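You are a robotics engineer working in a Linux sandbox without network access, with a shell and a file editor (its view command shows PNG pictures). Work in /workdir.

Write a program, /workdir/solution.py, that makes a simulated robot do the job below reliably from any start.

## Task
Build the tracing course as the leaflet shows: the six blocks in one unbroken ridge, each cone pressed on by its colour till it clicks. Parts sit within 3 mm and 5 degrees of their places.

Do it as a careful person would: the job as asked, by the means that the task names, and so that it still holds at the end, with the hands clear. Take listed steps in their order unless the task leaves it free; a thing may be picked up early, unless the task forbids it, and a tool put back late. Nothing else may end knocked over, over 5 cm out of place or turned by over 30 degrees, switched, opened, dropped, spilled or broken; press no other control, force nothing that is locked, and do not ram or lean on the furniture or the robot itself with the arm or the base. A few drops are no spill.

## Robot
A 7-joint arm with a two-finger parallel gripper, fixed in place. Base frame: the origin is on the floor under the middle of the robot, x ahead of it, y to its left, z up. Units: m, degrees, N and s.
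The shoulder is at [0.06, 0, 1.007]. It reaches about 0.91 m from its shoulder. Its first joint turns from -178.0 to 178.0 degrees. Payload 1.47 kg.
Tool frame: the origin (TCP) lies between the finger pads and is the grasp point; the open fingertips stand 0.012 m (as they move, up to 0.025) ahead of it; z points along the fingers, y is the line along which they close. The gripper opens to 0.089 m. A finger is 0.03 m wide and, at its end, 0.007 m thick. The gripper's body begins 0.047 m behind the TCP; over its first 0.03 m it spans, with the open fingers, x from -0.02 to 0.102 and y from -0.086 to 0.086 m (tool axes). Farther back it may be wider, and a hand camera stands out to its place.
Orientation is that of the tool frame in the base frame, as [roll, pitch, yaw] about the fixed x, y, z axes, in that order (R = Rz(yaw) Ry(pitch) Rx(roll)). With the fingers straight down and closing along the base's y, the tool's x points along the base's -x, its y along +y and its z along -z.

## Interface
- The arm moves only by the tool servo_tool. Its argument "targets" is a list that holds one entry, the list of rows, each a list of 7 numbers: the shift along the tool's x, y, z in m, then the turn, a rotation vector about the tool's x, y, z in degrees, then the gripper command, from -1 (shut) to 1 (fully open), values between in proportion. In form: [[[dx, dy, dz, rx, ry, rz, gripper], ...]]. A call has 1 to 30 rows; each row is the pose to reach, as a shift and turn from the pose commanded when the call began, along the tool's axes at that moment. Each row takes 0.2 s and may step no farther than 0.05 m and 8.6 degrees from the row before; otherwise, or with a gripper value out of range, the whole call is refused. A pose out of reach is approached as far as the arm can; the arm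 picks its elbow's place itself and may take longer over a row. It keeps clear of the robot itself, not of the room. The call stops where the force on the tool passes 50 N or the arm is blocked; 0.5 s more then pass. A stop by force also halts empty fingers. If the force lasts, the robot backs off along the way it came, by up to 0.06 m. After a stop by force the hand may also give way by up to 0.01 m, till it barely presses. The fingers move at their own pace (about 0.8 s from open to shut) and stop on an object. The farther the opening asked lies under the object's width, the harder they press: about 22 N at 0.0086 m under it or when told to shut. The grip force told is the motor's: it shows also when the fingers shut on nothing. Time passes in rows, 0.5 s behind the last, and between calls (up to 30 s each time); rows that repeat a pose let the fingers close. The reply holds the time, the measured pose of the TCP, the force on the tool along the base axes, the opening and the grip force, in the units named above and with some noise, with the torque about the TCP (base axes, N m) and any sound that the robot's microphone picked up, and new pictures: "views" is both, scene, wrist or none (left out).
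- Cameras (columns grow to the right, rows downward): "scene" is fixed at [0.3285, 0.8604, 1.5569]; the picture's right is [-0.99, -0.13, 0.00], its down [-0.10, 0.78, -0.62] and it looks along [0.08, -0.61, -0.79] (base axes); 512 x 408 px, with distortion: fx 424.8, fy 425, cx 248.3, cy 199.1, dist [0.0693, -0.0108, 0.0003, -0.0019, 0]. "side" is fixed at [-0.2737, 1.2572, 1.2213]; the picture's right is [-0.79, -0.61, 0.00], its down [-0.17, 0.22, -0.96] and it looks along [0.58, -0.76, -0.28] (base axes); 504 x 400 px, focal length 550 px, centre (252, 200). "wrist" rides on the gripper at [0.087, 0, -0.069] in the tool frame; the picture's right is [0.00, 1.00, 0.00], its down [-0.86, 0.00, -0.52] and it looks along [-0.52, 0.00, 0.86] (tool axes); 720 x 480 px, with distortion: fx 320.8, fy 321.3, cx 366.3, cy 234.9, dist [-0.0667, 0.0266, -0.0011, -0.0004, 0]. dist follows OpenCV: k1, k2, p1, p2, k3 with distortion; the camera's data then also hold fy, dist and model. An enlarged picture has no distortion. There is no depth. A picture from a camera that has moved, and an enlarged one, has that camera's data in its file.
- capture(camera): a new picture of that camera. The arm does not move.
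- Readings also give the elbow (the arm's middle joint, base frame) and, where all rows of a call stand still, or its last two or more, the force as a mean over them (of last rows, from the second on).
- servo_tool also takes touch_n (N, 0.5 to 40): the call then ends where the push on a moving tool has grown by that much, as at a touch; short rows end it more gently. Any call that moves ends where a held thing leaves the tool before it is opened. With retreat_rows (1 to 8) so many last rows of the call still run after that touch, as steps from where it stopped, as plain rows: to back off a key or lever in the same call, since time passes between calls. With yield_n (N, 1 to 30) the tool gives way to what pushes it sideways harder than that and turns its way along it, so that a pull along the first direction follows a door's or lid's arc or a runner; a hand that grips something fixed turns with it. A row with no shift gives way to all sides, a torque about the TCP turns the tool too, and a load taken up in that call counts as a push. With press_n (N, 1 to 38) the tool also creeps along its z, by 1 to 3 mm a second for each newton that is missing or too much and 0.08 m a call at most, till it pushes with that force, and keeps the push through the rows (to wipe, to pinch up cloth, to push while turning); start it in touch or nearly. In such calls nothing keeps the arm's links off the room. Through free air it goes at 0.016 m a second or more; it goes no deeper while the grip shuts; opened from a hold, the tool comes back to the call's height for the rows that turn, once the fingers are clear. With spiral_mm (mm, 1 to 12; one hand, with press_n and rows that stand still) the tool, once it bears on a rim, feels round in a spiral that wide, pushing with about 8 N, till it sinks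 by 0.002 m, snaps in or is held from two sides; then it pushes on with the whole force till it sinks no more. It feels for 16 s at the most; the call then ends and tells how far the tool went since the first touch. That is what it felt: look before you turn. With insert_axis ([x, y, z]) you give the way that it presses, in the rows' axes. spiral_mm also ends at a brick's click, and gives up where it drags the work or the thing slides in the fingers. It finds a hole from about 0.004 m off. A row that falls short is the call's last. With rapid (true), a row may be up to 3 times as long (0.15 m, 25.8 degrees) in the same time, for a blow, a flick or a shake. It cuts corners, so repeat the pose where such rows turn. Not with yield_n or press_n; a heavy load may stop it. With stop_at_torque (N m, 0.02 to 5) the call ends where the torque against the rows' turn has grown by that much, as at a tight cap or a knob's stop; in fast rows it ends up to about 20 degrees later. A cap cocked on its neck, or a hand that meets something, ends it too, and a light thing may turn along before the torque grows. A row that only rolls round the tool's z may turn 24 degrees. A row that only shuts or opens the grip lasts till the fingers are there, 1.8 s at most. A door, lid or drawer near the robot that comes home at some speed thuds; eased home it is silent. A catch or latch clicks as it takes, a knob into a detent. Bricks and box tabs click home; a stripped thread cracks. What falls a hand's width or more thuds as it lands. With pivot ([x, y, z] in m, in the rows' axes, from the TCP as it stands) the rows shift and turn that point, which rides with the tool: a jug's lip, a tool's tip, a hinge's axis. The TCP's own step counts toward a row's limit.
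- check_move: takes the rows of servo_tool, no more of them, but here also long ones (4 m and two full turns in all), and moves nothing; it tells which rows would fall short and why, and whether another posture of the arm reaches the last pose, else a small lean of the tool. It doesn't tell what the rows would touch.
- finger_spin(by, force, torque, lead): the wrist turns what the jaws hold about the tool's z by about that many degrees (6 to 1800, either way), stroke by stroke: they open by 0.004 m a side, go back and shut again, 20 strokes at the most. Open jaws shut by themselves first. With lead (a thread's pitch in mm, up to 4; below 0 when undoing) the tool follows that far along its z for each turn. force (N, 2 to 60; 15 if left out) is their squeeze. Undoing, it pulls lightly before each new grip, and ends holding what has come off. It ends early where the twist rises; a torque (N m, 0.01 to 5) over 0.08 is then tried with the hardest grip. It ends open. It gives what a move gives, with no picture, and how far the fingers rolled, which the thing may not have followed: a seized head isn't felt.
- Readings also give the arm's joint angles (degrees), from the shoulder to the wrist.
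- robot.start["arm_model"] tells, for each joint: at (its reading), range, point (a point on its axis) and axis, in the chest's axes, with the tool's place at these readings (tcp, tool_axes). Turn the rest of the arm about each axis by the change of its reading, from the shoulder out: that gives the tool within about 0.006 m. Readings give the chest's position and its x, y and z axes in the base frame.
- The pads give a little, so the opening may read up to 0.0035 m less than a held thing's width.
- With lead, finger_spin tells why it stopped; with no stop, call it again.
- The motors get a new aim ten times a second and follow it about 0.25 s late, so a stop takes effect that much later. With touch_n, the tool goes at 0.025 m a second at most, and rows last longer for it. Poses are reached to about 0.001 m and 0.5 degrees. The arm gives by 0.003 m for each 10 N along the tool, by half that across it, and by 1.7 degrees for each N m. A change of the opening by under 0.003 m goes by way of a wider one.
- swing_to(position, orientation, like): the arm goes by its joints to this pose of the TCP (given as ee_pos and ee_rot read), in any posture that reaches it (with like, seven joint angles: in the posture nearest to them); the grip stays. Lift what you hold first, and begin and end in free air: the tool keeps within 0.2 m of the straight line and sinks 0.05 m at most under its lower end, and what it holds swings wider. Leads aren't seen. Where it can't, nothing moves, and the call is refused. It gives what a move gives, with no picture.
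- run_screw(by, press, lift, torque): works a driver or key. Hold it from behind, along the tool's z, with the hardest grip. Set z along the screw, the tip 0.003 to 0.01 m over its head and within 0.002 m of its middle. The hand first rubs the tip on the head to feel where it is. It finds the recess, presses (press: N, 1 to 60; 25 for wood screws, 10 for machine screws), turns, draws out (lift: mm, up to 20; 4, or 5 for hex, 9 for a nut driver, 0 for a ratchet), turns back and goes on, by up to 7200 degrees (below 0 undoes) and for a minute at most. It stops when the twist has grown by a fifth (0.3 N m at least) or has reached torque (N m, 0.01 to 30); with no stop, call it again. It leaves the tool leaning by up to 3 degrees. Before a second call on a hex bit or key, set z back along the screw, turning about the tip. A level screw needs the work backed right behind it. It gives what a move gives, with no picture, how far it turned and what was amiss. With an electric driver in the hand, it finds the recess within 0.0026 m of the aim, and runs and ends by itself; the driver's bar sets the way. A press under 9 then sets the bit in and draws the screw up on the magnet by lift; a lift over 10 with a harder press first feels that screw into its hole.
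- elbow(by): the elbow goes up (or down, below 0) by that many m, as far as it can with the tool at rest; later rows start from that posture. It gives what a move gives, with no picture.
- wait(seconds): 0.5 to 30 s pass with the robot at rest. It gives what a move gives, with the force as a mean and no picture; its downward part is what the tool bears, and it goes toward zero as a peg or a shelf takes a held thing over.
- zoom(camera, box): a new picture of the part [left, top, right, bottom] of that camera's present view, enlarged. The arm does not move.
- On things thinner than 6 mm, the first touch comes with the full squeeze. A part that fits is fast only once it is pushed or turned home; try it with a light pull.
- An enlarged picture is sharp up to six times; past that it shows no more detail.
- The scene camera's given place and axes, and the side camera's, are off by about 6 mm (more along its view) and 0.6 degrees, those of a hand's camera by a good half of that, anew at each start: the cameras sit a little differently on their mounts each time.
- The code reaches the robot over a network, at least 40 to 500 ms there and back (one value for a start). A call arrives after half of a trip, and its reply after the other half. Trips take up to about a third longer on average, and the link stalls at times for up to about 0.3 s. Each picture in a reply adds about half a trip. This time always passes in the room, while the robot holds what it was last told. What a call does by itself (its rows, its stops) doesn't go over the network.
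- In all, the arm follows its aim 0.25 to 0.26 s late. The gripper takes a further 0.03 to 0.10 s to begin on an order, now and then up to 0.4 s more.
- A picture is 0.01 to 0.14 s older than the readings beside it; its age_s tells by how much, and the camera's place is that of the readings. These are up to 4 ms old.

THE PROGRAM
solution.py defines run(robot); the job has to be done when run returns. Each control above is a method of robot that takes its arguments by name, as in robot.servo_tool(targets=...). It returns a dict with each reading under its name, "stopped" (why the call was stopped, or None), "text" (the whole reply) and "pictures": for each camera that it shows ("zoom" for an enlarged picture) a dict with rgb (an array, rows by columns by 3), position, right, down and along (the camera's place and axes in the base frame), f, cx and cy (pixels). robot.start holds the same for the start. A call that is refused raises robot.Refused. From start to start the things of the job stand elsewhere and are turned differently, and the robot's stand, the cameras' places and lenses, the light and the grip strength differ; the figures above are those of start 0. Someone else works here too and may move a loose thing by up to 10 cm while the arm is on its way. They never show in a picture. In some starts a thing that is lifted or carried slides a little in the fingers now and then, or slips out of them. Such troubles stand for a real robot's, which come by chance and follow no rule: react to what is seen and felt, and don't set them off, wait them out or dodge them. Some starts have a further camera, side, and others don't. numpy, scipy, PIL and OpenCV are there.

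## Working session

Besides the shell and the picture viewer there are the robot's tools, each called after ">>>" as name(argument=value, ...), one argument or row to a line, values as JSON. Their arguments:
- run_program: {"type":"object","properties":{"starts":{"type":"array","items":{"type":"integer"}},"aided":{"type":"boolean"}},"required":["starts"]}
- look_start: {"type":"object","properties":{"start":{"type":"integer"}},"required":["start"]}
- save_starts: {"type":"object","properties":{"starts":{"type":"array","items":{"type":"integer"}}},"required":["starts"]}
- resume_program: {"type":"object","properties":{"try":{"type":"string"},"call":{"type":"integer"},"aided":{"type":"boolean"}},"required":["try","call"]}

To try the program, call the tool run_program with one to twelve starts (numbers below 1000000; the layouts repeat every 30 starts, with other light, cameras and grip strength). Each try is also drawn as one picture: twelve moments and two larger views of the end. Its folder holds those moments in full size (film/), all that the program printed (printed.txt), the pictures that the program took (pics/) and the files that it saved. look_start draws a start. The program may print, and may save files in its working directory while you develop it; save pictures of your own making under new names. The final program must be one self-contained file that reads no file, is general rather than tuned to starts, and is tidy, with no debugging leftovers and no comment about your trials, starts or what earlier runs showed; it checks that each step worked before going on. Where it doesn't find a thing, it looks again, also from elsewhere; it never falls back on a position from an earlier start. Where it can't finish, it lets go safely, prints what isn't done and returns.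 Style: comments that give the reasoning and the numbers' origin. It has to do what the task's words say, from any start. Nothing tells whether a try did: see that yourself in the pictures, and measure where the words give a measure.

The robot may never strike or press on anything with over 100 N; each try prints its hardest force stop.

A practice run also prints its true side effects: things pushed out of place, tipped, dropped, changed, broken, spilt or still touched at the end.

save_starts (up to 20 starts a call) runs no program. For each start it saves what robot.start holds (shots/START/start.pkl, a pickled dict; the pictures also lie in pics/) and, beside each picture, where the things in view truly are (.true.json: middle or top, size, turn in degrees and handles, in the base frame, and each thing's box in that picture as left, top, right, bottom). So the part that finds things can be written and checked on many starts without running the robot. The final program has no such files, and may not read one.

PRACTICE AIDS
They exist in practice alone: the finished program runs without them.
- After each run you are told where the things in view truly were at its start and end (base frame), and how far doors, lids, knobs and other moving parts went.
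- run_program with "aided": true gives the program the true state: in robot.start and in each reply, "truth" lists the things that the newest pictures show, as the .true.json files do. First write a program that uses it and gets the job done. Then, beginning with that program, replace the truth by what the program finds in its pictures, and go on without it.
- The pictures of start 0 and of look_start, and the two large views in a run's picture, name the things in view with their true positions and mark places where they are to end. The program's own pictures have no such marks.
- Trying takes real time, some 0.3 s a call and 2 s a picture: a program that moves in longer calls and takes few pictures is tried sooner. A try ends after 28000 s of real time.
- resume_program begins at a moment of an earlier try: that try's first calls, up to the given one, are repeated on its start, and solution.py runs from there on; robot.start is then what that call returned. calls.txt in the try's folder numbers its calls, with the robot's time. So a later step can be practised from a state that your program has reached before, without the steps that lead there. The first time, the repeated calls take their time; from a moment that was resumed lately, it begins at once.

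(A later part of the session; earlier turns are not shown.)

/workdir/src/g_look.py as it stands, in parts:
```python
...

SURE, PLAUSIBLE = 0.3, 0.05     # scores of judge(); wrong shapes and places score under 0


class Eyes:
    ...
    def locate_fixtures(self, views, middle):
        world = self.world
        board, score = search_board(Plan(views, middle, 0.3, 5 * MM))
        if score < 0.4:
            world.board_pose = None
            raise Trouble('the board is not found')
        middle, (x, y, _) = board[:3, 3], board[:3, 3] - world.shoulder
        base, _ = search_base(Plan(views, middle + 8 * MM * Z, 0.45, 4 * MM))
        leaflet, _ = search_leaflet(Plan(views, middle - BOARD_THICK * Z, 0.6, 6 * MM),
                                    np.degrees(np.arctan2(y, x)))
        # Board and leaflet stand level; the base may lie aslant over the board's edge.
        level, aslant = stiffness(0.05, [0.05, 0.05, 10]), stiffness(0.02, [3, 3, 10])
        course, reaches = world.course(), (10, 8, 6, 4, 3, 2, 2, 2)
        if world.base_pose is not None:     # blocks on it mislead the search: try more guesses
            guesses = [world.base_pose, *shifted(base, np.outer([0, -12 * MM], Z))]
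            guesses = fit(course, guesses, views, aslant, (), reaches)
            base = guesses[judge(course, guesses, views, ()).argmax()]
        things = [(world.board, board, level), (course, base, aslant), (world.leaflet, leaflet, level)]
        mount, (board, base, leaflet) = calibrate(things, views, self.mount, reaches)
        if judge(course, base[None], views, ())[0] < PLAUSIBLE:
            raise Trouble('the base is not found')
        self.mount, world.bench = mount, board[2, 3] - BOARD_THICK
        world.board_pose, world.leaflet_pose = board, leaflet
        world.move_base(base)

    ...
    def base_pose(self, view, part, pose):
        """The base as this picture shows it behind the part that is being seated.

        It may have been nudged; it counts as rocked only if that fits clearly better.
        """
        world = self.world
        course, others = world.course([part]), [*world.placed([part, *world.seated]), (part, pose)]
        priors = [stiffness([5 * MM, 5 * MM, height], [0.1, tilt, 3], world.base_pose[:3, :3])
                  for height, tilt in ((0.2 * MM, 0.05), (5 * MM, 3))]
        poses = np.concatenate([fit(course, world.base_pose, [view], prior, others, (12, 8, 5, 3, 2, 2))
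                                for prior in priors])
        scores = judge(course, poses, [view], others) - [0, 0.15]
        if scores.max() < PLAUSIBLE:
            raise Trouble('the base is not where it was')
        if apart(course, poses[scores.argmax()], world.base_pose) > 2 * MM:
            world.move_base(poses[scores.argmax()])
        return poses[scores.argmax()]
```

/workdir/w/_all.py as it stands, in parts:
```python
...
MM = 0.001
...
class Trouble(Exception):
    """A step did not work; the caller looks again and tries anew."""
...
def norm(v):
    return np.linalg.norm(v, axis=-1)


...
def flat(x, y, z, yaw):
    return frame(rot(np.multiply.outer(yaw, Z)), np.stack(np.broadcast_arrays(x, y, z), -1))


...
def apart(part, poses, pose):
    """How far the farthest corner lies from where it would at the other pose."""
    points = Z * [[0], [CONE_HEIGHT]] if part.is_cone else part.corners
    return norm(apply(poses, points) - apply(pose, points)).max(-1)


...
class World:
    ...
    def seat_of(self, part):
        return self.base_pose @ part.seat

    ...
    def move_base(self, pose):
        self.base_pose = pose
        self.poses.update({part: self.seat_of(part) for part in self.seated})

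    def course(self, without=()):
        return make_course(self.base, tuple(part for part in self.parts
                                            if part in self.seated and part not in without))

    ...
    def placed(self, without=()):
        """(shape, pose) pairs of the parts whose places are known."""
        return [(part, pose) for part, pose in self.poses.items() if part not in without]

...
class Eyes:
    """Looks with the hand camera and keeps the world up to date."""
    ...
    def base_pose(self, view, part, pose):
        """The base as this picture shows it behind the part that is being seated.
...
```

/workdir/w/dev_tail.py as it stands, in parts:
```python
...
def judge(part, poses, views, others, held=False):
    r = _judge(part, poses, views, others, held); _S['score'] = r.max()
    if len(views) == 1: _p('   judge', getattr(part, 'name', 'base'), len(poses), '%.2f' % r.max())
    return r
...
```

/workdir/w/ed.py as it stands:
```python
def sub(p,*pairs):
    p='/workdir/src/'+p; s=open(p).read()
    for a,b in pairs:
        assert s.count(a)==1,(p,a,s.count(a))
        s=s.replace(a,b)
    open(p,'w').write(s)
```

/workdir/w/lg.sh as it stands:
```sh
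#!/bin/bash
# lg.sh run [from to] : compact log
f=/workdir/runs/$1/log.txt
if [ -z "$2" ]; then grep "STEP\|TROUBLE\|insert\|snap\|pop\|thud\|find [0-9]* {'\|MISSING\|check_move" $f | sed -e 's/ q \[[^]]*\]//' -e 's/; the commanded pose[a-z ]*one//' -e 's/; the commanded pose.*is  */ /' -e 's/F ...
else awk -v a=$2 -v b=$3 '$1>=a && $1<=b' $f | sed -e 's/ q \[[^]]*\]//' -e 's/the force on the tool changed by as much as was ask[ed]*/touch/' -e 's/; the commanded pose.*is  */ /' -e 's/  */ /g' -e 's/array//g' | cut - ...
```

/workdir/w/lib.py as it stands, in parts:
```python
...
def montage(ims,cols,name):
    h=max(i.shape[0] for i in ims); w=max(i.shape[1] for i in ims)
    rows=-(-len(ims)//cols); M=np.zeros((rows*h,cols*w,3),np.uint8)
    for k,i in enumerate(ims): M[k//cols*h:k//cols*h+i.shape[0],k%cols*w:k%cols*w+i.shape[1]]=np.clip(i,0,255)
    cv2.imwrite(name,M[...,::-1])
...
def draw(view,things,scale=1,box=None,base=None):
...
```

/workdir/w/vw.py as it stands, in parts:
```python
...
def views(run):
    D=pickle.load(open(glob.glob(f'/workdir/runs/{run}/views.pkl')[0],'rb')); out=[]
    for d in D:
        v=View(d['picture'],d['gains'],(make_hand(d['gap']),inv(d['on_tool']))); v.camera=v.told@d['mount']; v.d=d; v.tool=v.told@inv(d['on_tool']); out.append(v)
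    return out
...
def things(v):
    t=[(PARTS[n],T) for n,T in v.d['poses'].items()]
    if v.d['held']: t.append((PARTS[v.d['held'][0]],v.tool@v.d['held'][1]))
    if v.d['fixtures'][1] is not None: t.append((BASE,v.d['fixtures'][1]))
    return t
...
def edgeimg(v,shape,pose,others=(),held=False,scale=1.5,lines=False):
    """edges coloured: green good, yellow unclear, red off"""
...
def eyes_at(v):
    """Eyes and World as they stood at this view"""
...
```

>>> run_program(
  starts=[34,33,35,36,38,39,45,56,51,49],
  aided=true,
)

```text
start 34: the program ran to its end; ended at 562 s after 280 calls; force stops 0; side effects: none; picture: runs/020_start34/film.png
truly, at the start (base frame, m): course base middle [0.35, -0.35, 0.763], turned -180.0 degrees; ramp block middle [0.159, -0.312, 0.751], turned -93.0 degrees; arch block middle [0.392, -0.455, 0.775], turned -172.0 degrees; step block middle [0.572, -0.335, 0.751], turned 131.0 degrees; hollow block middle [0.162, -0.487, 0.77], turned 177.0 degrees; peak block middle [0.392, -0.242, 0.781], turned 6.0 degrees; wave block middle [0.254, -0.492, 0.769], turned -60.0 degrees; start cone middle [0.459, -0.438, 0.774], turned 97.0 degrees; finish cone middle [0.316, -0.2, 0.774], turned 0.0 degrees; green t-shirt middle [-0.193, -0.54, 0.765]
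truly, at the end (base frame, m): course base middle [0.35, -0.35, 0.763], turned 180.0 degrees; ramp block middle [0.438, -0.35, 0.781], turned -180.0 degrees; arch block middle [0.403, -0.35, 0.787], turned -180.0 degrees; step block middle [0.368, -0.35, 0.789], turned -180.0 degrees; hollow block middle [0.333, -0.349, 0.789], turned -180.0 degrees; peak block middle [0.298, -0.35, 0.793], turned 179.0 degrees; wave block middle [0.263, -0.349, 0.781], turned 180.0 degrees; start cone middle [0.473, -0.35, 0.786], turned 145.0 degrees; finish cone middle [0.227, -0.349, 0.786], turned 85.0 degrees; course kit board middle [0.35, -0.35, 0.746], turned 180.0 degrees
Looking again: stopped in row 15: the held thing left the tool; the commanded pose is now the measured one.
The course is built.
t 561.6 cpu 122 steps 10

start 33: the program ran to its end; ended at 412 s after 222 calls; force stops 0; side effects: none; picture: runs/020_start33/film.png
truly, at the start (base frame, m): course base middle [0.289, -0.36, 0.763], turned 178.0 degrees; ramp block middle [0.083, -0.337, 0.757], turned 60.0 degrees; arch block middle [0.327, -0.467, 0.775], turned -174.0 degrees; step block middle [0.356, -0.424, 0.777], turned -168.0 degrees; hollow block middle [0.174, -0.5, 0.777], turned 14.0 degrees; peak block middle [0.335, -0.254, 0.781], turned 4.0 degrees; wave block middle [0.253, -0.5, 0.769], turned 58.0 degrees; start cone middle [0.485, -0.456, 0.749], turned 78.0 degrees; finish cone middle [0.221, -0.224, 0.774], turned -17.0 degrees; course kit board middle [0.289, -0.36, 0.746], turned 178.0 degrees
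truly, at the end (base frame, m): course base middle [0.289, -0.36, 0.763], turned 178.0 degrees; ramp block middle [0.377, -0.363, 0.781], turned 178.0 degrees; arch block middle [0.341, -0.363, 0.787], turned 178.0 degrees; step block middle [0.306, -0.361, 0.789], turned 178.0 degrees; hollow block middle [0.271, -0.36, 0.789], turned 178.0 degrees; peak block middle [0.237, -0.358, 0.793], turned 177.0 degrees; wave block middle [0.202, -0.357, 0.781], turned 178.0 degrees; start cone middle [0.412, -0.365, 0.786], turned -36.0 degrees; finish cone middle [0.166, -0.355, 0.786], turned -157.0 degrees; course kit board middle [0.289, -0.36, 0.746], turned 178.0 degrees; course leaflet middle [0.335, -0.649, 0.873], turned -176.0 degrees
The course is built.
t 411.9 cpu 75 steps 9

start 35: the program ran to its end; ended at 446 s after 244 calls; force stops 0; side effects: none; picture: runs/020_start35/film.png
truly, at the start (base frame, m): course base middle [0.573, -0.348, 0.762], turned 5.0 degrees; ramp block middle [0.302, -0.299, 0.751], turned -83.0 degrees; arch block middle [0.542, -0.455, 0.775], turned -172.0 degrees; step block middle [0.662, -0.247, 0.777], turned 178.0 degrees; hollow block middle [0.296, -0.463, 0.765], turned 157.0 degrees; peak block middle [0.528, -0.173, 0.769], turned 155.0 degrees; wave block middle [0.422, -0.455, 0.769], turned 25.0 degrees; start cone middle [0.635, -0.528, 0.749], turned 1.0 degrees; finish cone middle [0.422, -0.211, 0.774], turned -134.0 degrees; course kit board middle [0.5, -0.35, 0.746], turned -180.0 degrees; green t-shirt middle [-0.043, -0.54, 0.765]
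truly, at the end (base frame, m): course base middle [0.573, -0.348, 0.762], turned 5.0 degrees; ramp block middle [0.486, -0.356, 0.781], turned 6.0 degrees; arch block middle [0.521, -0.353, 0.786], turned 6.0 degrees; step block middle [0.555, -0.35, 0.788], turned 5.0 degrees; hollow block middle [0.59, -0.347, 0.788], turned 5.0 degrees; peak block middle [0.625, -0.343, 0.791], turned 5.0 degrees; wave block middle [0.66, -0.341, 0.779], turned 5.0 degrees; start cone middle [0.451, -0.359, 0.786], turned 18.0 degrees; finish cone middle [0.696, -0.337, 0.784], turned -160.0 degrees; course kit board middle [0.5, -0.35, 0.746], turned 180.0 degrees
The course is built.
t 445.8 cpu 77 steps 10

start 36: the program ran to its end; ended at 743 s after 339 calls; force stops 0; side effects: none; picture: runs/020_start36/film.png
truly, at the start (base frame, m): course base middle [0.356, -0.353, 0.763], turned -180.0 degrees; ramp block middle [0.152, -0.306, 0.751], turned -90.0 degrees; arch block middle [0.398, -0.458, 0.775], turned -172.0 degrees; step block middle [0.492, -0.175, 0.751], turned -76.0 degrees; hollow block middle [0.134, -0.392, 0.765], turned -144.0 degrees; peak block middle [0.442, -0.252, 0.781], turned -82.0 degrees; wave block middle [0.295, -0.489, 0.769], turned -104.0 degrees; start cone middle [0.479, -0.451, 0.774], turned -101.0 degrees; finish cone middle [0.336, -0.271, 0.774], turned -163.0 degrees; course leaflet middle [0.338, -0.66, 0.873], turned 180.0 degrees; course kit board middle [0.356, -0.353, 0.746], turned -180.0 degrees
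truly, at the end (base frame, m): course base middle [0.356, -0.353, 0.763], turned -180.0 degrees; ramp block middle [0.443, -0.352, 0.781], turned 180.0 degrees; arch block middle [0.408, -0.353, 0.787], turned -180.0 degrees; step block middle [0.373, -0.353, 0.789], turned -180.0 degrees; hollow block middle [0.338, -0.353, 0.789], turned -180.0 degrees; peak block middle [0.303, -0.354, 0.793], turned -180.0 degrees; wave block middle [0.268, -0.354, 0.781], turned -179.0 degrees; start cone middle [0.479, -0.353, 0.786], turned -15.0 degrees; finish cone middle [0.233, -0.354, 0.786], turned 139.0 degrees; course kit board middle [0.356, -0.353, 0.746], turned -180.0 degrees; course leaflet middle [0.338, -0.66, 0.873], turned 180.0 degrees
Looking again: stopped in row 24: the held thing left the tool; the commanded pose is now the measured one.
Looking again: the step block does not show in the fingers.
The course is built.
t 742.2 cpu 130 steps 13

start 38: the program ran to its end; ended at 528 s after 270 calls; force stops 0; side effects: none; picture: runs/020_start38/film.png
truly, at the start (base frame, m): course base middle [0.437, -0.328, 0.762], turned 9.0 degrees; ramp block middle [0.287, -0.174, 0.757], turned -91.0 degrees; arch block middle [0.392, -0.455, 0.775], turned -172.0 degrees; step block middle [0.462, -0.224, 0.777], turned 58.0 degrees; hollow block middle [0.259, -0.397, 0.777], turned 61.0 degrees; peak block middle [0.375, -0.203, 0.781], turned 113.0 degrees; wave block middle [0.331, -0.53, 0.751], turned -26.0 degrees; start cone middle [0.509, -0.43, 0.774], turned -25.0 degrees; finish cone middle [0.322, -0.206, 0.774], turned -170.0 degrees; course leaflet middle [0.364, -0.667, 0.873], turned -179.0 degrees; course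 kit board middle [0.35, -0.35, 0.746], turned -180.0 degrees
truly, at the end (base frame, m): course base middle [0.437, -0.328, 0.762], turned 9.0 degrees; ramp block middle [0.351, -0.342, 0.781], turned 10.0 degrees; arch block middle [0.385, -0.336, 0.786], turned 9.0 degrees; step block middle [0.42, -0.33, 0.788], turned 9.0 degrees; hollow block middle [0.454, -0.325, 0.788], turned 9.0 degrees; peak block middle [0.489, -0.32, 0.791], turned 9.0 degrees; wave block middle [0.524, -0.314, 0.779], turned 9.0 degrees; start cone middle [0.316, -0.347, 0.786], turned -160.0 degrees; finish cone middle [0.559, -0.309, 0.784], turned 115.0 degrees; course kit board middle [0.35, -0.35, 0.746], turned -180.0 degrees
Looking again: stopped in row 17: the held thing left the tool; the commanded pose is now the measured one.
The course is built.
t 527.7 cpu 105 steps 11

start 39: the program ran to its end; ended at 454 s after 204 calls; force stops 0; side effects: none; picture: runs/020_start39/film.png
truly, at the start (base frame, m): course base middle [0.457, 0.415, 0.763], turned -76.0 degrees; ramp block middle [0.349, 0.235, 0.757], turned 171.0 degrees; arch block middle [0.563, 0.496, 0.775], turned -83.0 degrees; step block middle [0.355, 0.578, 0.777], turned -97.0 degrees; hollow block middle [0.603, 0.339, 0.777], turned 7.0 degrees; peak block middle [0.253, 0.494, 0.757], turned -170.0 degrees; wave block middle [0.601, 0.416, 0.769], turned -103.0 degrees; start cone middle [0.491, 0.585, 0.774], turned -146.0 degrees; finish cone middle [0.278, 0.385, 0.762], turned -27.0 degrees; course kit board middle [0.457, 0.456, 0.746], turned -91.0 degrees; course leaflet middle [0.734, 0.483, 0.873], turned -90.0 degrees
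truly, at the end (base frame, m): course base middle [0.455, 0.412, 0.763], turned -76.0 degrees; ramp block middle [0.433, 0.497, 0.781], turned -76.0 degrees; arch block middle [0.442, 0.463, 0.787], turned -76.0 degrees; step block middle [0.451, 0.43, 0.789], turned -76.0 degrees; hollow block middle [0.459, 0.396, 0.789], turned -76.0 degrees; peak block middle [0.468, 0.362, 0.793], turned -76.0 degrees; wave block middle [0.476, 0.327, 0.781], turned -76.0 degrees; start cone middle [0.424, 0.531, 0.786], turned -107.0 degrees; finish cone middle [0.485, 0.293, 0.786], turned 95.0 degrees; course kit board middle [0.457, 0.456, 0.746], turned -91.0 degrees; course leaflet middle [0.734, 0.483, 0.873], turned -90.0 degrees
The course is built.
t 453.8 cpu 69 steps 8

start 45: the program ran to its end; ended at 487 s after 222 calls; force stops 0; side effects: none; picture: runs/020_start45/film.png
truly, at the start (base frame, m): course base middle [0.487, 0.603, 0.751], turned 178.0 degrees; ramp block middle [0.411, 0.305, 0.769], turned 75.0 degrees; arch block middle [0.555, 0.442, 0.775], turned -82.0 degrees; step block middle [0.304, 0.556, 0.777], turned 83.0 degrees; hollow block middle [0.554, 0.189, 0.751], turned 163.0 degrees; peak block middle [0.275, 0.477, 0.769], turned -88.0 degrees; wave block middle [0.487, 0.392, 0.769], turned 145.0 degrees; start cone middle [0.49, 0.495, 0.774], turned 82.0 degrees; finish cone middle [0.275, 0.378, 0.762], turned 1.0 degrees
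truly, at the end (base frame, m): course base middle [0.487, 0.602, 0.751], turned 178.0 degrees; ramp block middle [0.575, 0.599, 0.769], turned 178.0 degrees; arch block middle [0.54, 0.6, 0.775], turned 178.0 degrees; step block middle [0.505, 0.602, 0.777], turned 178.0 degrees; hollow block middle [0.47, 0.602, 0.777], turned 178.0 degrees; peak block middle [0.435, 0.604, 0.781], turned 178.0 degrees; wave block middle [0.4, 0.605, 0.769], turned 178.0 degrees; start cone middle [0.61, 0.598, 0.774], turned -7.0 degrees; finish cone middle [0.364, 0.606, 0.774], turned 0.0 degrees; course kit board middle [0.45, 0.399, 0.746], turned -90.0 degrees
The course is built.
t 486.1 cpu 77 steps 9

start 56: the program ran to its end; ended at 567 s after 265 calls; force stops 0; side effects: none; picture: runs/020_start56/film.png
truly, at the start (base frame, m): course base middle [0.43, 0.28, 0.762], turned -98.0 degrees; ramp block middle [0.293, 0.242, 0.769], turned -14.0 degrees; arch block middle [0.549, 0.397, 0.775], turned -81.0 degrees; step block middle [0.353, 0.581, 0.754], turned 83.0 degrees; hollow block middle [0.646, 0.2, 0.757], turned -63.0 degrees; peak block middle [0.324, 0.381, 0.781], turned 173.0 degrees; wave block middle [0.601, 0.333, 0.769], turned -34.0 degrees; start cone middle [0.44, 0.547, 0.749], turned -2.0 degrees; finish cone middle [0.267, 0.285, 0.749], turned -91.0 degrees; course kit board middle [0.444, 0.353, 0.746], turned -89.0 degrees
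truly, at the end (base frame, m): course base middle [0.427, 0.278, 0.762], turned -98.0 degrees; ramp block middle [0.44, 0.364, 0.781], turned -98.0 degrees; arch block middle [0.435, 0.33, 0.786], turned -98.0 degrees; step block middle [0.43, 0.295, 0.788], turned -98.0 degrees; hollow block middle [0.425, 0.261, 0.788], turned -98.0 degrees; peak block middle [0.42, 0.226, 0.791], turned -98.0 degrees; wave block middle [0.414, 0.191, 0.779], turned -99.0 degrees; start cone middle [0.445, 0.399, 0.786], turned -107.0 degrees; finish cone middle [0.409, 0.156, 0.784], turned -132.0 degrees; course kit board middle [0.444, 0.353, 0.746], turned -89.0 degrees; course leaflet middle [0.766, 0.33, 0.873], turned -84.0 degrees
The course is built.
t 566.9 cpu 88 steps 11

start 51: the program ran to its end; ended at 801 s after 434 calls; force stops 0; side effects: none; picture: runs/020_start51/film.png
truly, at the start (base frame, m): course base middle [0.462, 0.398, 0.762], turned 88.0 degrees; ramp block middle [0.277, 0.377, 0.757], turned 98.0 degrees; arch block middle [0.555, 0.492, 0.775], turned -82.0 degrees; step block middle [0.432, 0.665, 0.757], turned -77.0 degrees; hollow block middle [0.594, 0.331, 0.777], turned -179.0 degrees; peak block middle [0.328, 0.515, 0.781], turned -152.0 degrees; wave block middle [0.604, 0.477, 0.769], turned 61.0 degrees; start cone middle [0.48, 0.64, 0.762], turned -10.0 degrees; finish cone middle [0.307, 0.423, 0.774], turned -16.0 degrees; course kit board middle [0.45, 0.45, 0.746], turned -90.0 degrees
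truly, at the end (base frame, m): course base middle [0.462, 0.398, 0.762], turned 88.0 degrees; ramp block middle [0.46, 0.31, 0.779], turned 88.0 degrees; arch block middle [0.46, 0.345, 0.785], turned 88.0 degrees; step block middle [0.462, 0.381, 0.788], turned 89.0 degrees; hollow block middle [0.463, 0.416, 0.788], turned 89.0 degrees; peak block middle [0.463, 0.451, 0.792], turned 88.0 degrees; wave block middle [0.465, 0.486, 0.78], turned 89.0 degrees; start cone middle [0.458, 0.275, 0.784], turned -170.0 degrees; finish cone middle [0.465, 0.521, 0.786], turned -95.0 degrees; course kit board middle [0.45, 0.45, 0.746], turned -90.0 degrees
Looking again: the step block is not found.
Looking again: something has been moved.
Looking again: stopped in row 9: the held thing left the tool; the commanded pose is now the measured one.
Looking again: the green cone does not go home.
The course is built.
t 801.2 cpu 175 steps 15

start 49: the program ran to its end; ended at 701 s after 331 calls; force stops 0; side effects: none; picture: runs/020_start49/film.png
truly, at the start (base frame, m): course base middle [0.535, 0.403, 0.762], turned 90.0 degrees; ramp block middle [0.454, 0.179, 0.769], turned -38.0 degrees; arch block middle [0.603, 0.348, 0.775], turned -81.0 degrees; step block middle [0.419, 0.395, 0.777], turned -79.0 degrees; hollow block middle [0.538, 0.088, 0.765], turned -25.0 degrees; peak block middle [0.371, 0.321, 0.781], turned -67.0 degrees; wave block middle [0.63, 0.212, 0.769], turned -68.0 degrees; start cone middle [0.608, 0.426, 0.774], turned -89.0 degrees; finish cone middle [0.315, 0.252, 0.749], turned -99.0 degrees; course kit board middle [0.499, 0.304, 0.746], turned -89.0 degrees; course leaflet middle [0.778, 0.363,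 0.873], turned -91.0 degrees
truly, at the end (base frame, m): course base middle [0.535, 0.403, 0.762], turned 90.0 degrees; ramp block middle [0.456, 0.166, 0.769], turned -39.0 degrees; arch block middle [0.603, 0.348, 0.775], turned -81.0 degrees; step block middle [0.419, 0.395, 0.777], turned -79.0 degrees; hollow block middle [0.538, 0.088, 0.765], turned -25.0 degrees; peak block middle [0.371, 0.321, 0.781], turned -67.0 degrees; wave block middle [0.63, 0.212, 0.769], turned -68.0 degrees; start cone middle [0.608, 0.426, 0.774], turned -89.0 degrees; finish cone middle [0.315, 0.252, 0.749], turned -99.0 degrees; course kit board middle [0.499, 0.304, 0.746], turned -89.0 degrees; course leaflet middle [0.778, 0.363, 0.873], turned -91.0 degrees
Looking again: the base is not where it was.
Looking again: the base is not where it was.
Looking again: the base is not where it was.
Looking again: the base is not where it was.
Looking again: the base is not where it was.
Looking again: the base is not where it was.
Looking again: the base is not where it was.
Looking again: the base is not where it was.
Not done: ramp block, arch block, step block, hollow block, peak block, wave block, green cone, red cone
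t 700.5 cpu 229 steps 8
```

```bash
cd /workdir/w && export OMP_NUM_THREADS=1 OPENBLAS_NUM_THREADS=1; grep -v "#\|survey" ../runs/020_start49/log.txt | head -30 | cut -c1-260; python3 - <<'E'
from vw import *
V=views('020_start49'); i=[k for k,v in enumerate(V) if v.d['held']][0]; v=V[i]; e,w,P=eyes_at(v); print(i, w.base_pose, v.d['truth']['course base'])
part=P['ramp block']; others=[*w.placed([part]),(part,v.tool@v.d['held'][1])]
ims=[draw(v,things(v),1.5),edgeimg(v,w.course(),w.base_pose,others)]
montage(ims,1,'m.png')
E
```

```text
  28.5    view 0
  28.5    view 1
  28.5    view 2
  28.5    view 3
  28.5    view 4
  28.5    find 5 {'ramp': (1.38, 0.47), 'arch': (1.37, 0.62), 'step': (1.28, 1.21), 'holl': (1.19, 0.68), 'peak': (1.46, 0.66), 'wave': (1.27, 0.24), 'gree': (0.32, 1.01), 'red ': (0.34, 0.46)} cpu 21
  28.5    find 5 {} cpu 0
  28.5 STEP ramp block seat 0 -1 22
  64.1    view 5
  64.1    judge ramp block 1 1.48
  64.1    confirm ramp block moved [-0.1  0.1 -0.9] [ 0.  -0.   0.5] err [-1.4 -0.9  0.4] tilt 0/0
  79.0    view 6
  79.0    judge ramp block 37 1.28
  79.0    held (array([ 1.2, -0.4, -0.1]), array([-0. ,  0.5, -0.2]), 'err [-0.4  1.1  1. ] tilt 0/1')
  79.0    judge base 2 -0.03
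  79.0 TROUBLE the base is not where it was
  84.5    view 7
  84.5    judge ramp block 37 1.31
  84.5    held (array([-2.4,  0. ,  2.1]), array([-0. , -0.2, -0. ]), 'err [-0.6  0.9 -1.6] tilt 0/0')
 118.1    view 8
 118.1    view 9
 118.1    view 10
 118.1    view 11
 118.1    view 12
 118.1    find 5 {'ramp': (1.55, 0.53), 'arch': (1.52, 0.66), 'step': (1.15, 0.88), 'holl': (1.22, 0.69), 'peak': (1.45, 0.68), 'wave': (1.2, 0.2), 'gree': (0.41, 1.19), 'red ': (0.32, 0.37)} cpu 18
 118.1    find 5 {} cpu 0
 118.1 STEP ramp block seat 0 -1 22
 145.9    view 13
 145.9    judge ramp block 1 1.48
 145.9    confirm ramp block moved [-0.2  0.9 -0.9] [0.1 0.1 0.2] err [-0.6 -0.1 -0.6] tilt 0/0
6 [[ 0.0009 -1.     -0.0063  0.5342]
 [ 0.9999  0.0008  0.0146  0.4019]
 [-0.0145 -0.0063  0.9999  0.7633]
 [ 0.      0.      0.      1.    ]] {'name': 'course base', 'centre': [0.535, 0.403, 0.762], 'size': [0.276, 0.064, 0.022], 'yaw': 90.0, 'tilt': 1, 'foot_top_z': [0.749, 0.774]}
```

View /workdir/w/m.png

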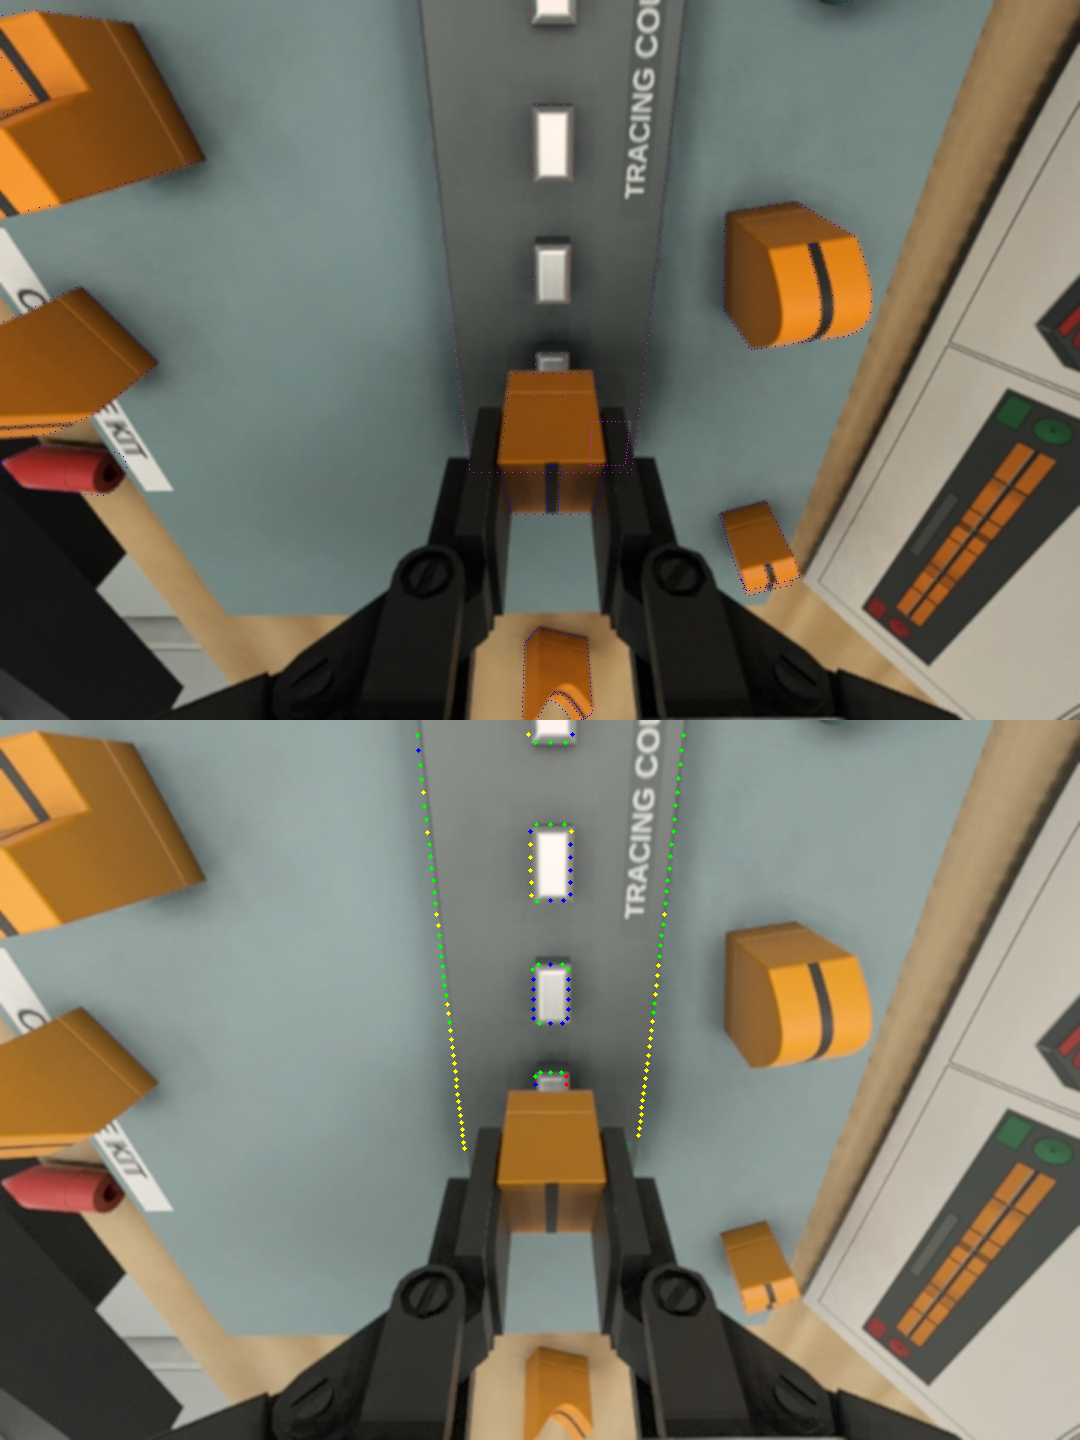

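```bash
cd /workdir/w && export OMP_NUM_THREADS=1 OPENBLAS_NUM_THREADS=1; for r in ../runs/0{16,17,20}_*; do echo -n "$(basename $r) base1: "; grep "judge base" $r/log.txt | awk '{print $5}' | sort -g | head -3 | tr '\n' ' '; echo -n " | confirm: "; grep -B1 "confirm" $r/log.txt | grep judge | awk '{print $6, substr($3,1,3)}' | sort -g | head -3 | tr '\n' ' '; echo -n " | held: ";  grep "judge .* 37" $r/log.txt | awk '{print $6, substr($3,1,3)}' | sort -g | head -3 | tr '\n' ' '; echo; done
cat > t26.py <<'E'
from vw import *
rng=np.random.default_rng(1)
G=Eyes.base_pose.__globals__; J=G['judge']; cap={}
def spy(part,poses,views,others,held=False):
    s=J(part,poses,views,others,held); cap['p']=poses.copy(); cap['s']=s.copy(); return s
G['judge']=spy; G['PLAUSIBLE']=-9
for run in sys.argv[1:]:
    V=views(run); T=[];W=[]
    for i,v in enumerate(V):
        if not v.d['held']: continue
        e,w,P=eyes_at(v); c=P[v.d['held'][0]]; pose=v.tool@v.d['held'][1]
        if norm((pose-w.seat_of(c))[:2,3])>.01: continue
        true=w.base_pose.copy(); e.base_pose(v,c,pose); T.append(cap['s'].max())
        for k in range(3):
            a=rng.uniform(0,6.28); r=rng.uniform(.01,.1)
            w.move_base(flat(r*np.cos(a),r*np.sin(a),0,0)@true@flat(0,0,0,rng.uniform(-10,10))); b=e.base_pose(v,c,pose)
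            if apart(BASE,b,true)>3*MM: W.append(cap['s'].max())
    print(run,'true',np.sort(T)[:4].round(2),'wrong',np.sort(W)[::-1][:5].round(2),np.median(W).round(2))
E
(python3 t26.py 020_start49 020_start34 020_start33 020_start35 020_start36 > o1 2>&1 & python3 t26.py 020_start38 020_start39 020_start45 020_start56 020_start51 > o2 2>&1; wait); cat o1 o2
```

```text
016_start0 base1: 0.37 0.50 0.52  | confirm: 0.62 gre 0.71 gre 0.76 red  | held: 0.77 gre 0.77 red 0.78 red 
016_start12 base1: 0.30 0.34 0.37  | confirm: 0.56 gre 0.71 gre 0.75 red  | held: 0.77 red 0.77 red 0.79 gre 
016_start2 base1: 0.28 0.29 0.29  | confirm: 0.48 gre 0.60 arc 0.71 gre  | held: 0.64 gre 0.72 gre 0.74 gre 
016_start7 base1: 0.44 0.48 0.52  | confirm: 0.74 gre 0.76 gre 0.76 red  | held: 0.73 gre 0.77 red 0.78 red 
017_start1 base1: 0.41 0.44 0.46  | confirm: 0.61 gre 0.70 gre 0.75 red  | held: 0.68 gre 0.69 red 0.73 gre 
017_start11 base1: 0.48 0.51 0.54  | confirm: 0.12 hol 0.46 gre 0.61 gre  | held: 0.72 gre 0.73 gre 0.75 red 
017_start16 base1: 0.30 0.46 0.48  | confirm: 0.68 gre 0.71 gre 0.76 red  | held: 0.74 red 0.76 red 0.79 hol 
017_start22 base1: 0.49 0.50 0.52  | confirm: 0.64 gre 0.67 gre 0.77 red  | held: 0.72 red 0.74 red 0.77 gre 
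017_start23 base1: 0.35 0.40 0.46  | confirm: 0.65 gre 0.67 red 0.68 gre  | held: 0.70 hol 0.73 gre 0.75 gre 
017_start24 base1: 0.22 0.23 0.24  | confirm: 0.64 gre 0.68 gre 0.73 red  | held: 0.73 gre 0.75 gre 0.75 red 
017_start25 base1: 0.40 0.42 0.43  | confirm: 0.62 gre 0.66 wav 0.67 red  | held: 0.69 wav 0.73 red 0.75 red 
017_start4 base1: 0.41 0.49 0.63  | confirm: 0.64 ram 0.86 ram 1.13 ste  | held: 0.83 ram 1.21 ram 1.37 arc 
020_start33 base1: 0.34 0.40 0.43  | confirm: 0.58 gre 0.76 red 0.81 gre  | held: 0.71 red 0.75 gre 0.75 gre 
020_start34 base1: 0.18 0.21 0.24  | confirm: 0.53 gre 0.67 gre 0.73 ram  | held: 0.71 gre 0.72 red 0.76 gre 
020_start35 base1: 0.23 0.28 0.28  | confirm: 0.67 gre 0.78 gre 0.78 red  | held: 0.73 gre 0.75 gre 0.77 red 
020_start36 base1: 0.42 0.47 0.49  | confirm: 0.63 gre 0.71 gre 0.76 red  | held: 0.34 ste 0.38 ste 0.74 red 
020_start38 base1: 0.17 0.18 0.25  | confirm: 0.66 gre 0.68 wav 0.69 gre  | held: 0.64 wav 0.71 red 0.73 gre 
020_start39 base1: 0.33 0.38 0.38  | confirm: 0.63 gre 0.71 gre 0.74 red  | held: 0.73 red 0.76 gre 0.76 gre 
020_start45 base1: 0.54 0.63 0.64  | confirm: 0.66 gre 0.75 gre 0.76 red  | held: 0.75 red 0.75 ste 0.76 red 
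020_start49 base1: -0.06 -0.03 -0.03  | confirm: 1.48 ram 1.48 ram 1.48 ram  | held: 1.11 ram 1.18 ram 1.20 ram 
020_start51 base1: 0.15 0.26 0.30  | confirm: 0.66 gre 0.67 gre 0.68 gre  | held: 0.75 gre 0.76 gre 0.76 gre 
020_start56 base1: 0.30 0.32 0.34  | confirm: 0.61 gre 0.68 red 0.79 red  | held: 0.66 red 0.71 red 0.73 gre 
020_start49 true [-0.05  0.    0.01  0.08] wrong [-0.31 -0.39 -0.42 -0.43 -0.44] -0.78
020_start34 true [0.18 0.21 0.24 0.25] wrong [ 0.57  0.24 -0.17 -0.25 -0.43] -0.86
020_start33 true [0.34 0.4  0.43 0.44] wrong [-0.03 -0.31 -0.47 -0.47 -0.57] -0.82
020_start35 true [0.23 0.27 0.31 0.33] wrong [ 0.49 -0.41 -0.42 -0.45 -0.47] -0.86
020_start36 true [0.15 0.42 0.47 0.49] wrong [ 0.47  0.04 -0.1  -0.1  -0.11] -0.86
020_start38 true [0.17 0.22 0.25 0.29] wrong [ 0.39 -0.06 -0.19 -0.24 -0.24] -0.83
020_start39 true [0.33 0.39 0.39 0.39] wrong [ 0.27 -0.21 -0.29 -0.46 -0.62] -0.82
020_start45 true [0.63 0.64 0.65 0.69] wrong [-0.14 -0.17 -0.22 -0.34 -0.36] -0.77
020_start56 true [0.31 0.32 0.34 0.42] wrong [-0.3  -0.58 -0.58 -0.6  -0.64] -0.86
020_start51 true [-0.05  0.06  0.3   0.37] wrong [ 0.44  0.38  0.   -0.05 -0.11] -0.8
```

```bash
cd /workdir/w && python3 - <<'E'
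from ed import sub
sub('g_look.py',("""SURE, PLAUSIBLE = 0.3, 0.05     # scores of judge(); wrong shapes and places score under 0
""","""SURE, PLAUSIBLE = 0.3, 0.05     # scores of judge(); wrong shapes and places score under 0
FAINT = -0.3                    # the base's rim can vanish in shade; a wrong place scores -0.8
"""),
("if judge(course, base[None], views, ())[0] < PLAUSIBLE:","if judge(course, base[None], views, ())[0] < FAINT:"),
("""        if scores.max() < PLAUSIBLE:
            raise Trouble('the base""","""        if scores.max() < FAINT:
            raise Trouble('the base"""))
E
./lg.sh 020_start51; ./lg.sh 020_start36 | grep -A3 -B3 "not show"; for r in 39 56; do grep "  base \|STEP" ../runs/020_start$r/log.txt | cut -c1-70 | sed 's/  */ /g' | awk '/STEP/{s=$3} /base/{print $1,s,$3,$4,$5,$6,$7}' | tr '\n' ';'; echo; done
```

```text
 26.7 find 5 {'ramp': (1.26, 0.56), 'arch': (1.58, 0.47), 'step': (-0.39, -0.29), 'holl': (1.35, 0.91), 'peak': (1.54, 0.71), 'wave': (1.45, 0.2), 'gree': (0.63, 1.22), 'red ': (0.65, 1.65)} cpu 23
 58.7 find 6 {'step': (-0.41, 0.01)} cpu 5
 58.7 survey step block False MISSING
 58.7 STEP ramp block seat 0 1 22
 90.2 insert True rel [-0.3 -0.6 -0.8] [-0.3 0. 0. ]
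 93.0 STEP arch block seat 0 1 22
 125.4 insert True rel [-0.4 -0.1 -0.2] [0.1 0.2 0.2]
 128.2 TROUBLE the step block is not found
 148.8 find 5 {'step': (0.71, 0.58), 'holl': (1.33, 0.78), 'peak': (1.39, 1.39), 'wave': (1.48, 1.17), 'gree': (0.6, 1.43), 'red ': (0.68, 1.25)} cpu 12
 148.8 STEP step block park 20 20 22
 199.0 STEP step block park 50 -40 22
 238.1 STEP step block seat 0 1 22
 266.7 insert True rel [-0.8 -0.6 -1.3] [ 0.2 0.1 -0.2]
 269.2 STEP hollow block seat 0 1 22
 287.4 TROUBLE something has been moved
 326.5 find 5 {'step': (0.77, 0.92), 'holl': (1.4, 0.87), 'peak': (1.53, 0.96), 'wave': (1.39, 1.27), 'gree': (0.66, 1.3), 'red ': (0.75, 1.29)} cpu 11
 360.5 find 8 {'step': (0.79, 1.19)} cpu 5
 360.5 STEP step block park -36 70 34
 398.5 STEP step block seat 0 1 22
 419.0 TROUBLE stopped in row 9: the held thing left the tool
 445.7 find 5 {'step': (1.23, 1.05), 'holl': (1.38, 0.88), 'peak': (1.56, 1.04), 'wave': (1.45, 0.92), 'gree': (0.67, 1.32), 'red ': (0.69, 1.69)} cpu 11
 445.7 STEP step block seat 0 1 22
 492.1 insert True rel [-0.5 -0.4 -1.4] [-0. 0.1 0.2]
 494.9 STEP hollow block seat 0 1 22
 525.5 insert True rel [ 0.5 -0.7 -0.1] [-0. 0.2 0.5]
 528.2 STEP peak block seat 0 1 22
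 558.8 insert True rel [ 0.2 -0.1 -0.4] [-0.1 -0.3 0.1]
 561.5 STEP wave block seat 10 11 22
 587.0 insert True rel [ 0.2 -0.5 0.2] [-0.1 -0.4 0.4]
 590.0 STEP green cone seat 20 19 19
 626.4 insert False rel [0.3 1. 0.6] [ 0.5 -0. 0.2]
 641.5 insert False rel [-1. 1.5 0.5] [-0.8 -1. -0.1]
 655.1 insert False rel [1.8 0.8 0.8] [ 0.9 -0.2 -0.3]
 656.7 TROUBLE the green cone does not go home
 693.9 find 5 {'gree': (0.63, 1.38), 'red ': (0.68, 1.28)} cpu 2
 693.9 STEP green cone seat 20 19 19
 737.9 #392 servo 3 {'press_n': 4, 'spiral_mm': 3} [458.6 271. 798. ] stopped in row 3: it sank and bears again, or is held from two sides; snap
 737.9 insert True rel [ 4.1 0.9 -1.2] [-0.1 -0.2 -0. ]
 740.6 STEP red cone seat 0 1 19
 773.8 #412 servo 20 {'touch_n': 3} [465.5 524.4 797.6] stopped in row 19: the force on the tool changed by as much as was ask snap
 773.8 insert True rel [ 0.4 0.4 -0.9] [ 0.1 0.2 -0. ]
 253.7 find 5 {'step': (0.67, 0.81), 'holl': (1.23, 0.75), 'peak': (1.57, 1.29), 'wave': (1.35, 1.19), 'gree': (0.69, 1.29), 'red ': (0.85, 1.46)} cpu 12
 253.7 STEP step block park -30 60 34
 310.9 STEP step block seat 0 0 22
 340.0 TROUBLE the step block does not show in the fingers
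 352.4 TROUBLE something has been moved
 388.4 find 5 {'step': (0.78, 0.53), 'holl': (1.29, 0.84), 'peak': (1.68, 1.1), 'wave': (1.53, 1.16), 'gree': (0.67, 1.16), 'red ': (0.86, 1.47)} cpu 10
 388.4 STEP step block park -30 60 22
89.8 ramp [-1. -0.9 -0.3] [-0.1 0.;92.9 ramp [-1. -0.9 -0.6] [-0.1 -0.;118.5 ramp [ 0. 0. -0.] [;136.2 arch [ 0. 0. -0.2] [-0.1;141.7 arch [-0.3 0.1 -0.3] [-0.1 0.;152.1 arch [ 0.2 -0. -0.1] [-0.1;171.2 step [0. 0. 0.] [-0. 0.;178.3 step [0. 0. 0.] [-0. 0.;190.2 step [ 0.9 -0.1 -0.4] [;218.2 hollow [0.1 1. 0.5] [-0.1 -0.;225.6 hollow [0.9 1.3 0.6] [-0. -0.1;233.6 hollow [0. 0. 0.] [0. 0.;259.3 peak [0. 0. 0.] [-0. -0.;266.4 peak [-0.1 0.6 0. ] [;292.4 peak [ 0.6 -0.5 -0.6] [;311.8 wave [-0. 0. 0.] [ 0.;318.9 wave [-0.3 -0.6 -0.4] [0.5 0.;339.4 wave [0. 0. 0.] [ 0.;362.3 green [-0.3 0.9 0.5] [-0.1 0.;367.2 green [-0. -0. 0.] [0. 0.;377.3 green [-0.5 -0.8 0.3] [-0.3 0.1;406.4 red [-0. 0. 0.] [-0. 0.;411.4 red [-0.3 -0.3 -0.4] [0. 0.;421.6 red [ 0.1 -0.3 0. ];
86.3 ramp [-0.3 0.4 -0.1] [-0. -0.;89.0 ramp [-0.3 0.3 -0.4] [-0.1 -0.;101.0 ramp [-0.2 0.3 -0.4] [-0.1 -0.;119.5 arch [-0.3 0.5 -0.3] [-0.1 0.;124.5 arch [-0.3 0.4 -0.3] [-0. -0.;136.1 arch [-0.2 0.2 -0.4] [-0.2 -0.1;206.1 step [-0.5 0.4 0.1] [ 0.2;212.6 step [-0.6 0.2 -0.3] [ 0.;224.2 step [-0.3 0.1 -0.1] [ 0.2;286.5 hollow [-0.2 -0.1 -0. ] [;293.3 hollow [-0.5 0.2 -0.2] [-0. -0.;318.8 hollow [ 0.9 0.1 -0. ];350.7 peak [0.8 0. 0.2] [-0. -0.;357.1 peak [ 1.1 -0. -0. ];380.3 peak [ 0. -0. -0.] [-0.;400.3 wave [-0.1 -0.2 0.1] [-0.1 -0.1;407.1 wave [-0.3 -0.4 -0.2] [-0. 0.;417.2 wave [ 0.1 -0.4 0.1] [-0.;483.9 green [ 0.3 -1.4 -0.3] [-0.1;488.3 green [ 0.7 -1.3 -0.2] [-0.1;496.4 green [ 0.5 -1.1 -0.3] [-0.1;524.9 red [-0.3 -0.4 -0.3] [ 0.3;529.5 red [-0.2 -0.2 -0.3] [ 0.;537.2 red [ 0.2 -0.3 -0.2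] [;
```

```bash
cd /workdir/w && ./lg.sh 020_start51 600 660 | cut -c1-170; python3 - <<'E'
from vw import *
V=views('020_start51')
for i,v in enumerate(V):
    if 255<v.d['t']<330 and v.d['gap']>.005: t=v.d['truth']['step block']; print(i,v.d['t'],t['centre'],t['tilt'],t['yaw'])
    if 600<v.d['t']<745 and v.d['gap']>.005: t=v.d['truth']['start cone']; print(i,v.d['t'],t['centre'],t['tilt'],v.d['truth']['course base']['centre'])
E
```

```text
 600.6 #322 servo 8 {'touch_n': 4} [479.5 640.8 784.5] F [-0.8 -0.6 0. ] gap 0.0284 L 28 0 miss [-0.3 -0.4 -0.4] 0.5 
 602.0 #323 servo 4 {'touch_n': 4} [480.2 642.2 775.4] F [-0.3 -0.1 0. ] gap 0.0284 L 10 0 miss [0.3 1. 0.5] 0.3 
 603.4 #324 servo 2 [480.3 642.2 775.8] F [ 0.2 -0.2 0.4] gap 0.0183 L 0 0 miss [0.1 0. 0.4] 0.5 
 605.0 #325 servo 3 [479.8 641.4 797. ] F [-0.1 0.1 0.2] gap 0.0183 L 22 0 miss [-0.4 -0.8 -0.4] 0.1 
 610.4 #327 servo 23 [465.1 306.1 863.7] F [-0.9 -0.6 0.5] gap 0.0183 L 343 168 miss [-2. 0.6 -0. ] 0.3 
 611.8 #328 servo 4 [458.8 273.7 839.2] F [-0.5 -0.7 -0.4] gap 0.0183 L 42 15 miss [ 0.5 0.5 -0.1] 0.3 
 611.8 view 63
 611.8 judge green cone 37 0.75
 611.8 held (([-4.6, 0.6, -2.5]), ([ 0.2, -10.1, 0.1]), 'err [-0.7 1.2 -0.9] tilt 11/1')
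 611.8 judge base 2 0.80
 611.8 base [ 0.2 -0.4 0.1] [-0. 0. -0.]
 614.2 #330 servo 6 {'touch_n': 4} [459.4 270.3 825.3] F [ 0.1 -0.8 -0.9] gap 0.0183 L 15 10 miss [ 0.1 -1.1 0.8] 0.2 
 615.8 #331 servo 5 {'touch_n': 4} [459. 271.9 813.6] F [-0.4 0.1 0. ] gap 0.0183 L 11 0 miss [-0.3 0.5 -0.9] 0.2 
 615.8 view 64
 615.8 judge green cone 37 0.79
 615.8 held (([ 0.1, -0. , -0.1]), ([0. , 0.1, 0. ]), 'err [-0.6 0.8 -0.8] tilt 1/10')
 615.8 judge base 2 0.72
 615.8 base [0. 0. 0.] [-0. -0. 0.]
 618.7 #333 servo 20 {'touch_n': 3} [460.6 278.4 808.1] F [-0.6 0.4 2.2] gap 0.0183 stopped in row 10: touch 
 622.6 #334 servo 3 {'press_n': 4, 'spiral_mm': 3} [458.9 278.6 798.9] F [-1. -0.1 2.8] gap 0.0183 stopped in row 3: it sank and bears again, or is held from two sides; 
 624.8 #335 servo 8 {'press_n': 12} [459.3 278.6 798.5] F [-4. -2.1 11.1] gap 0.0183 L 0 0 miss [ 0.4 0. -0.4] 0.1 
 626.4 #336 servo 5 {'press_n': 1} [459.1 278.6 799. ] F [-0.9 -0.3 2.5] gap 0.0183 L 0 0 miss [-0.2 0. 0.5] 0.2 
 626.4 insert False rel [0.3 1. 0.6] [ 0.5 -0. 0.2]
 628.0 #337 servo 5 {'touch_n': 8} [459.9 275.8 814.6] F [ 0.6 -0.5 -0.7] gap 0.0183 L 16 0 miss [0.2 0.7 0.3] 0.3 
 628.0 view 65
 628.0 judge green cone 37 0.79
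 628.0 held (([ 0., -0., 0.]), ([0., 0., 0.]), 'err [-0.8 1.7 -0.8] tilt 1/10')
 628.0 judge base 2 0.73
 628.0 base [ 1.6 -0.2 -0. ] [-0. -0. -0.]
 630.7 #339 servo 19 {'touch_n': 3} [459.8 279.7 806.6] F [-0.6 0.2 1. ] gap 0.0183 stopped in row 9: touch 
 637.7 #340 servo 3 {'press_n': 4, 'spiral_mm': 3} [457.7 278.3 798.8] F [-0.9 -0.5 3.4] gap 0.0183 stopped in row 3: it sank and bears again, or is held from two sides; 
 639.9 #341 servo 8 {'press_n': 12} [458.2 278.3 798.4] F [-3.6 -2.4 11.2] gap 0.0183 L 0 0 miss [ 0.5 0. -0.4] 0.2 
 641.5 #342 servo 5 {'press_n': 1} [457.9 278.3 798.9] F [-0.8 -0.1 2.1] gap 0.0183 L 0 0 miss [-0.3 0. 0.5] 0.1 
 641.5 insert False rel [-1. 1.5 0.5] [-0.8 -1. -0.1]
 643.0 #343 servo 5 {'touch_n': 8} [459.6 276.2 815. ] F [0.4 0.3 0.1] gap 0.0183 L 16 1 miss [-0.2 -0.5 0.6] 0.3 
 643.0 view 66
 643.0 judge green cone 37 0.78
 643.0 held (([ 0.1, -0. , -0. ]), ([ 0., -0., 0.]), 'err [-1. 1.1 -0.3] tilt 1/10')
 643.0 judge base 2 0.74
 643.0 base [-1.3 -0.5 0. ] [ 0. 0. -0.3]
 645.6 #345 servo 19 {'touch_n': 3} [460. 277.5 808.1] F [-0.2 0.2 0.6] gap 0.0183 stopped in row 8: touch 
 651.4 #346 servo 3 {'press_n': 4, 'spiral_mm': 3} [459.2 278.7 799. ] F [-0.8 0.5 3.2] gap 0.0183 stopped in row 3: it sank and bears again, or is held from two sides; 
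 653.5 #347 servo 8 {'press_n': 12} [459.6 278.7 798.6] F [-3.6 -2.6 11.1] gap 0.0183 L 0 0 miss [ 0.4 0. -0.4] 0.1 
 655.1 #348 servo 5 {'press_n': 1} [459.4 278.8 799.1] F [-0.3 -0.7 2.3] gap 0.0183 L 0 0 miss [-0.2 0.1 0.5] 0.1 
 655.1 insert False rel [1.8 0.8 0.8] [ 0.9 -0.2 -0.3]
 656.7 #349 servo 5 {'touch_n': 8} [459. 273.9 813.2] F [0.1 0.8 0.3] gap 0.0183 L 16 1 miss [-0.5 -0. -1.1] 0.1 
 656.7 TROUBLE the green cone does not go home
 658.3 #350 servo 3 [458.8 274. 837.1] F [ 0.1 0.4 -0.1] gap 0.0183 L 23 0 miss [-0.3 0.1 0.4] 0.0 
24 257.7 [0.462, 0.381, 0.843] 0 89.0
25 262.0 [0.461, 0.384, 0.805] 1 89.0
26 269.2 [0.461, 0.38, 0.788] 0 88.0
27 274.4 [0.461, 0.38, 0.788] 0 88.0
28 287.4 [0.409, 0.375, 0.768] 104 66.0
29 293.0 [0.409, 0.375, 0.768] 104 66.0
63 611.8 [0.459, 0.276, 0.826] 1 [0.462, 0.398, 0.762]
64 615.8 [0.459, 0.272, 0.8] 10 [0.462, 0.398, 0.762]
65 628.0 [0.46, 0.275, 0.801] 10 [0.462, 0.398, 0.762]
66 643.0 [0.46, 0.276, 0.801] 10 [0.462, 0.398, 0.762]
67 665.1 [0.479, 0.641, 0.783] 10 [0.462, 0.398, 0.762]
73 709.5 [0.479, 0.646, 0.762] 0 [0.462, 0.398, 0.762]
74 725.4 [0.46, 0.275, 0.826] 0 [0.462, 0.398, 0.762]
75 729.0 [0.46, 0.271, 0.802] 0 [0.462, 0.398, 0.762]
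76 740.6 [0.458, 0.275, 0.784] 0 [0.462, 0.398, 0.762]
```

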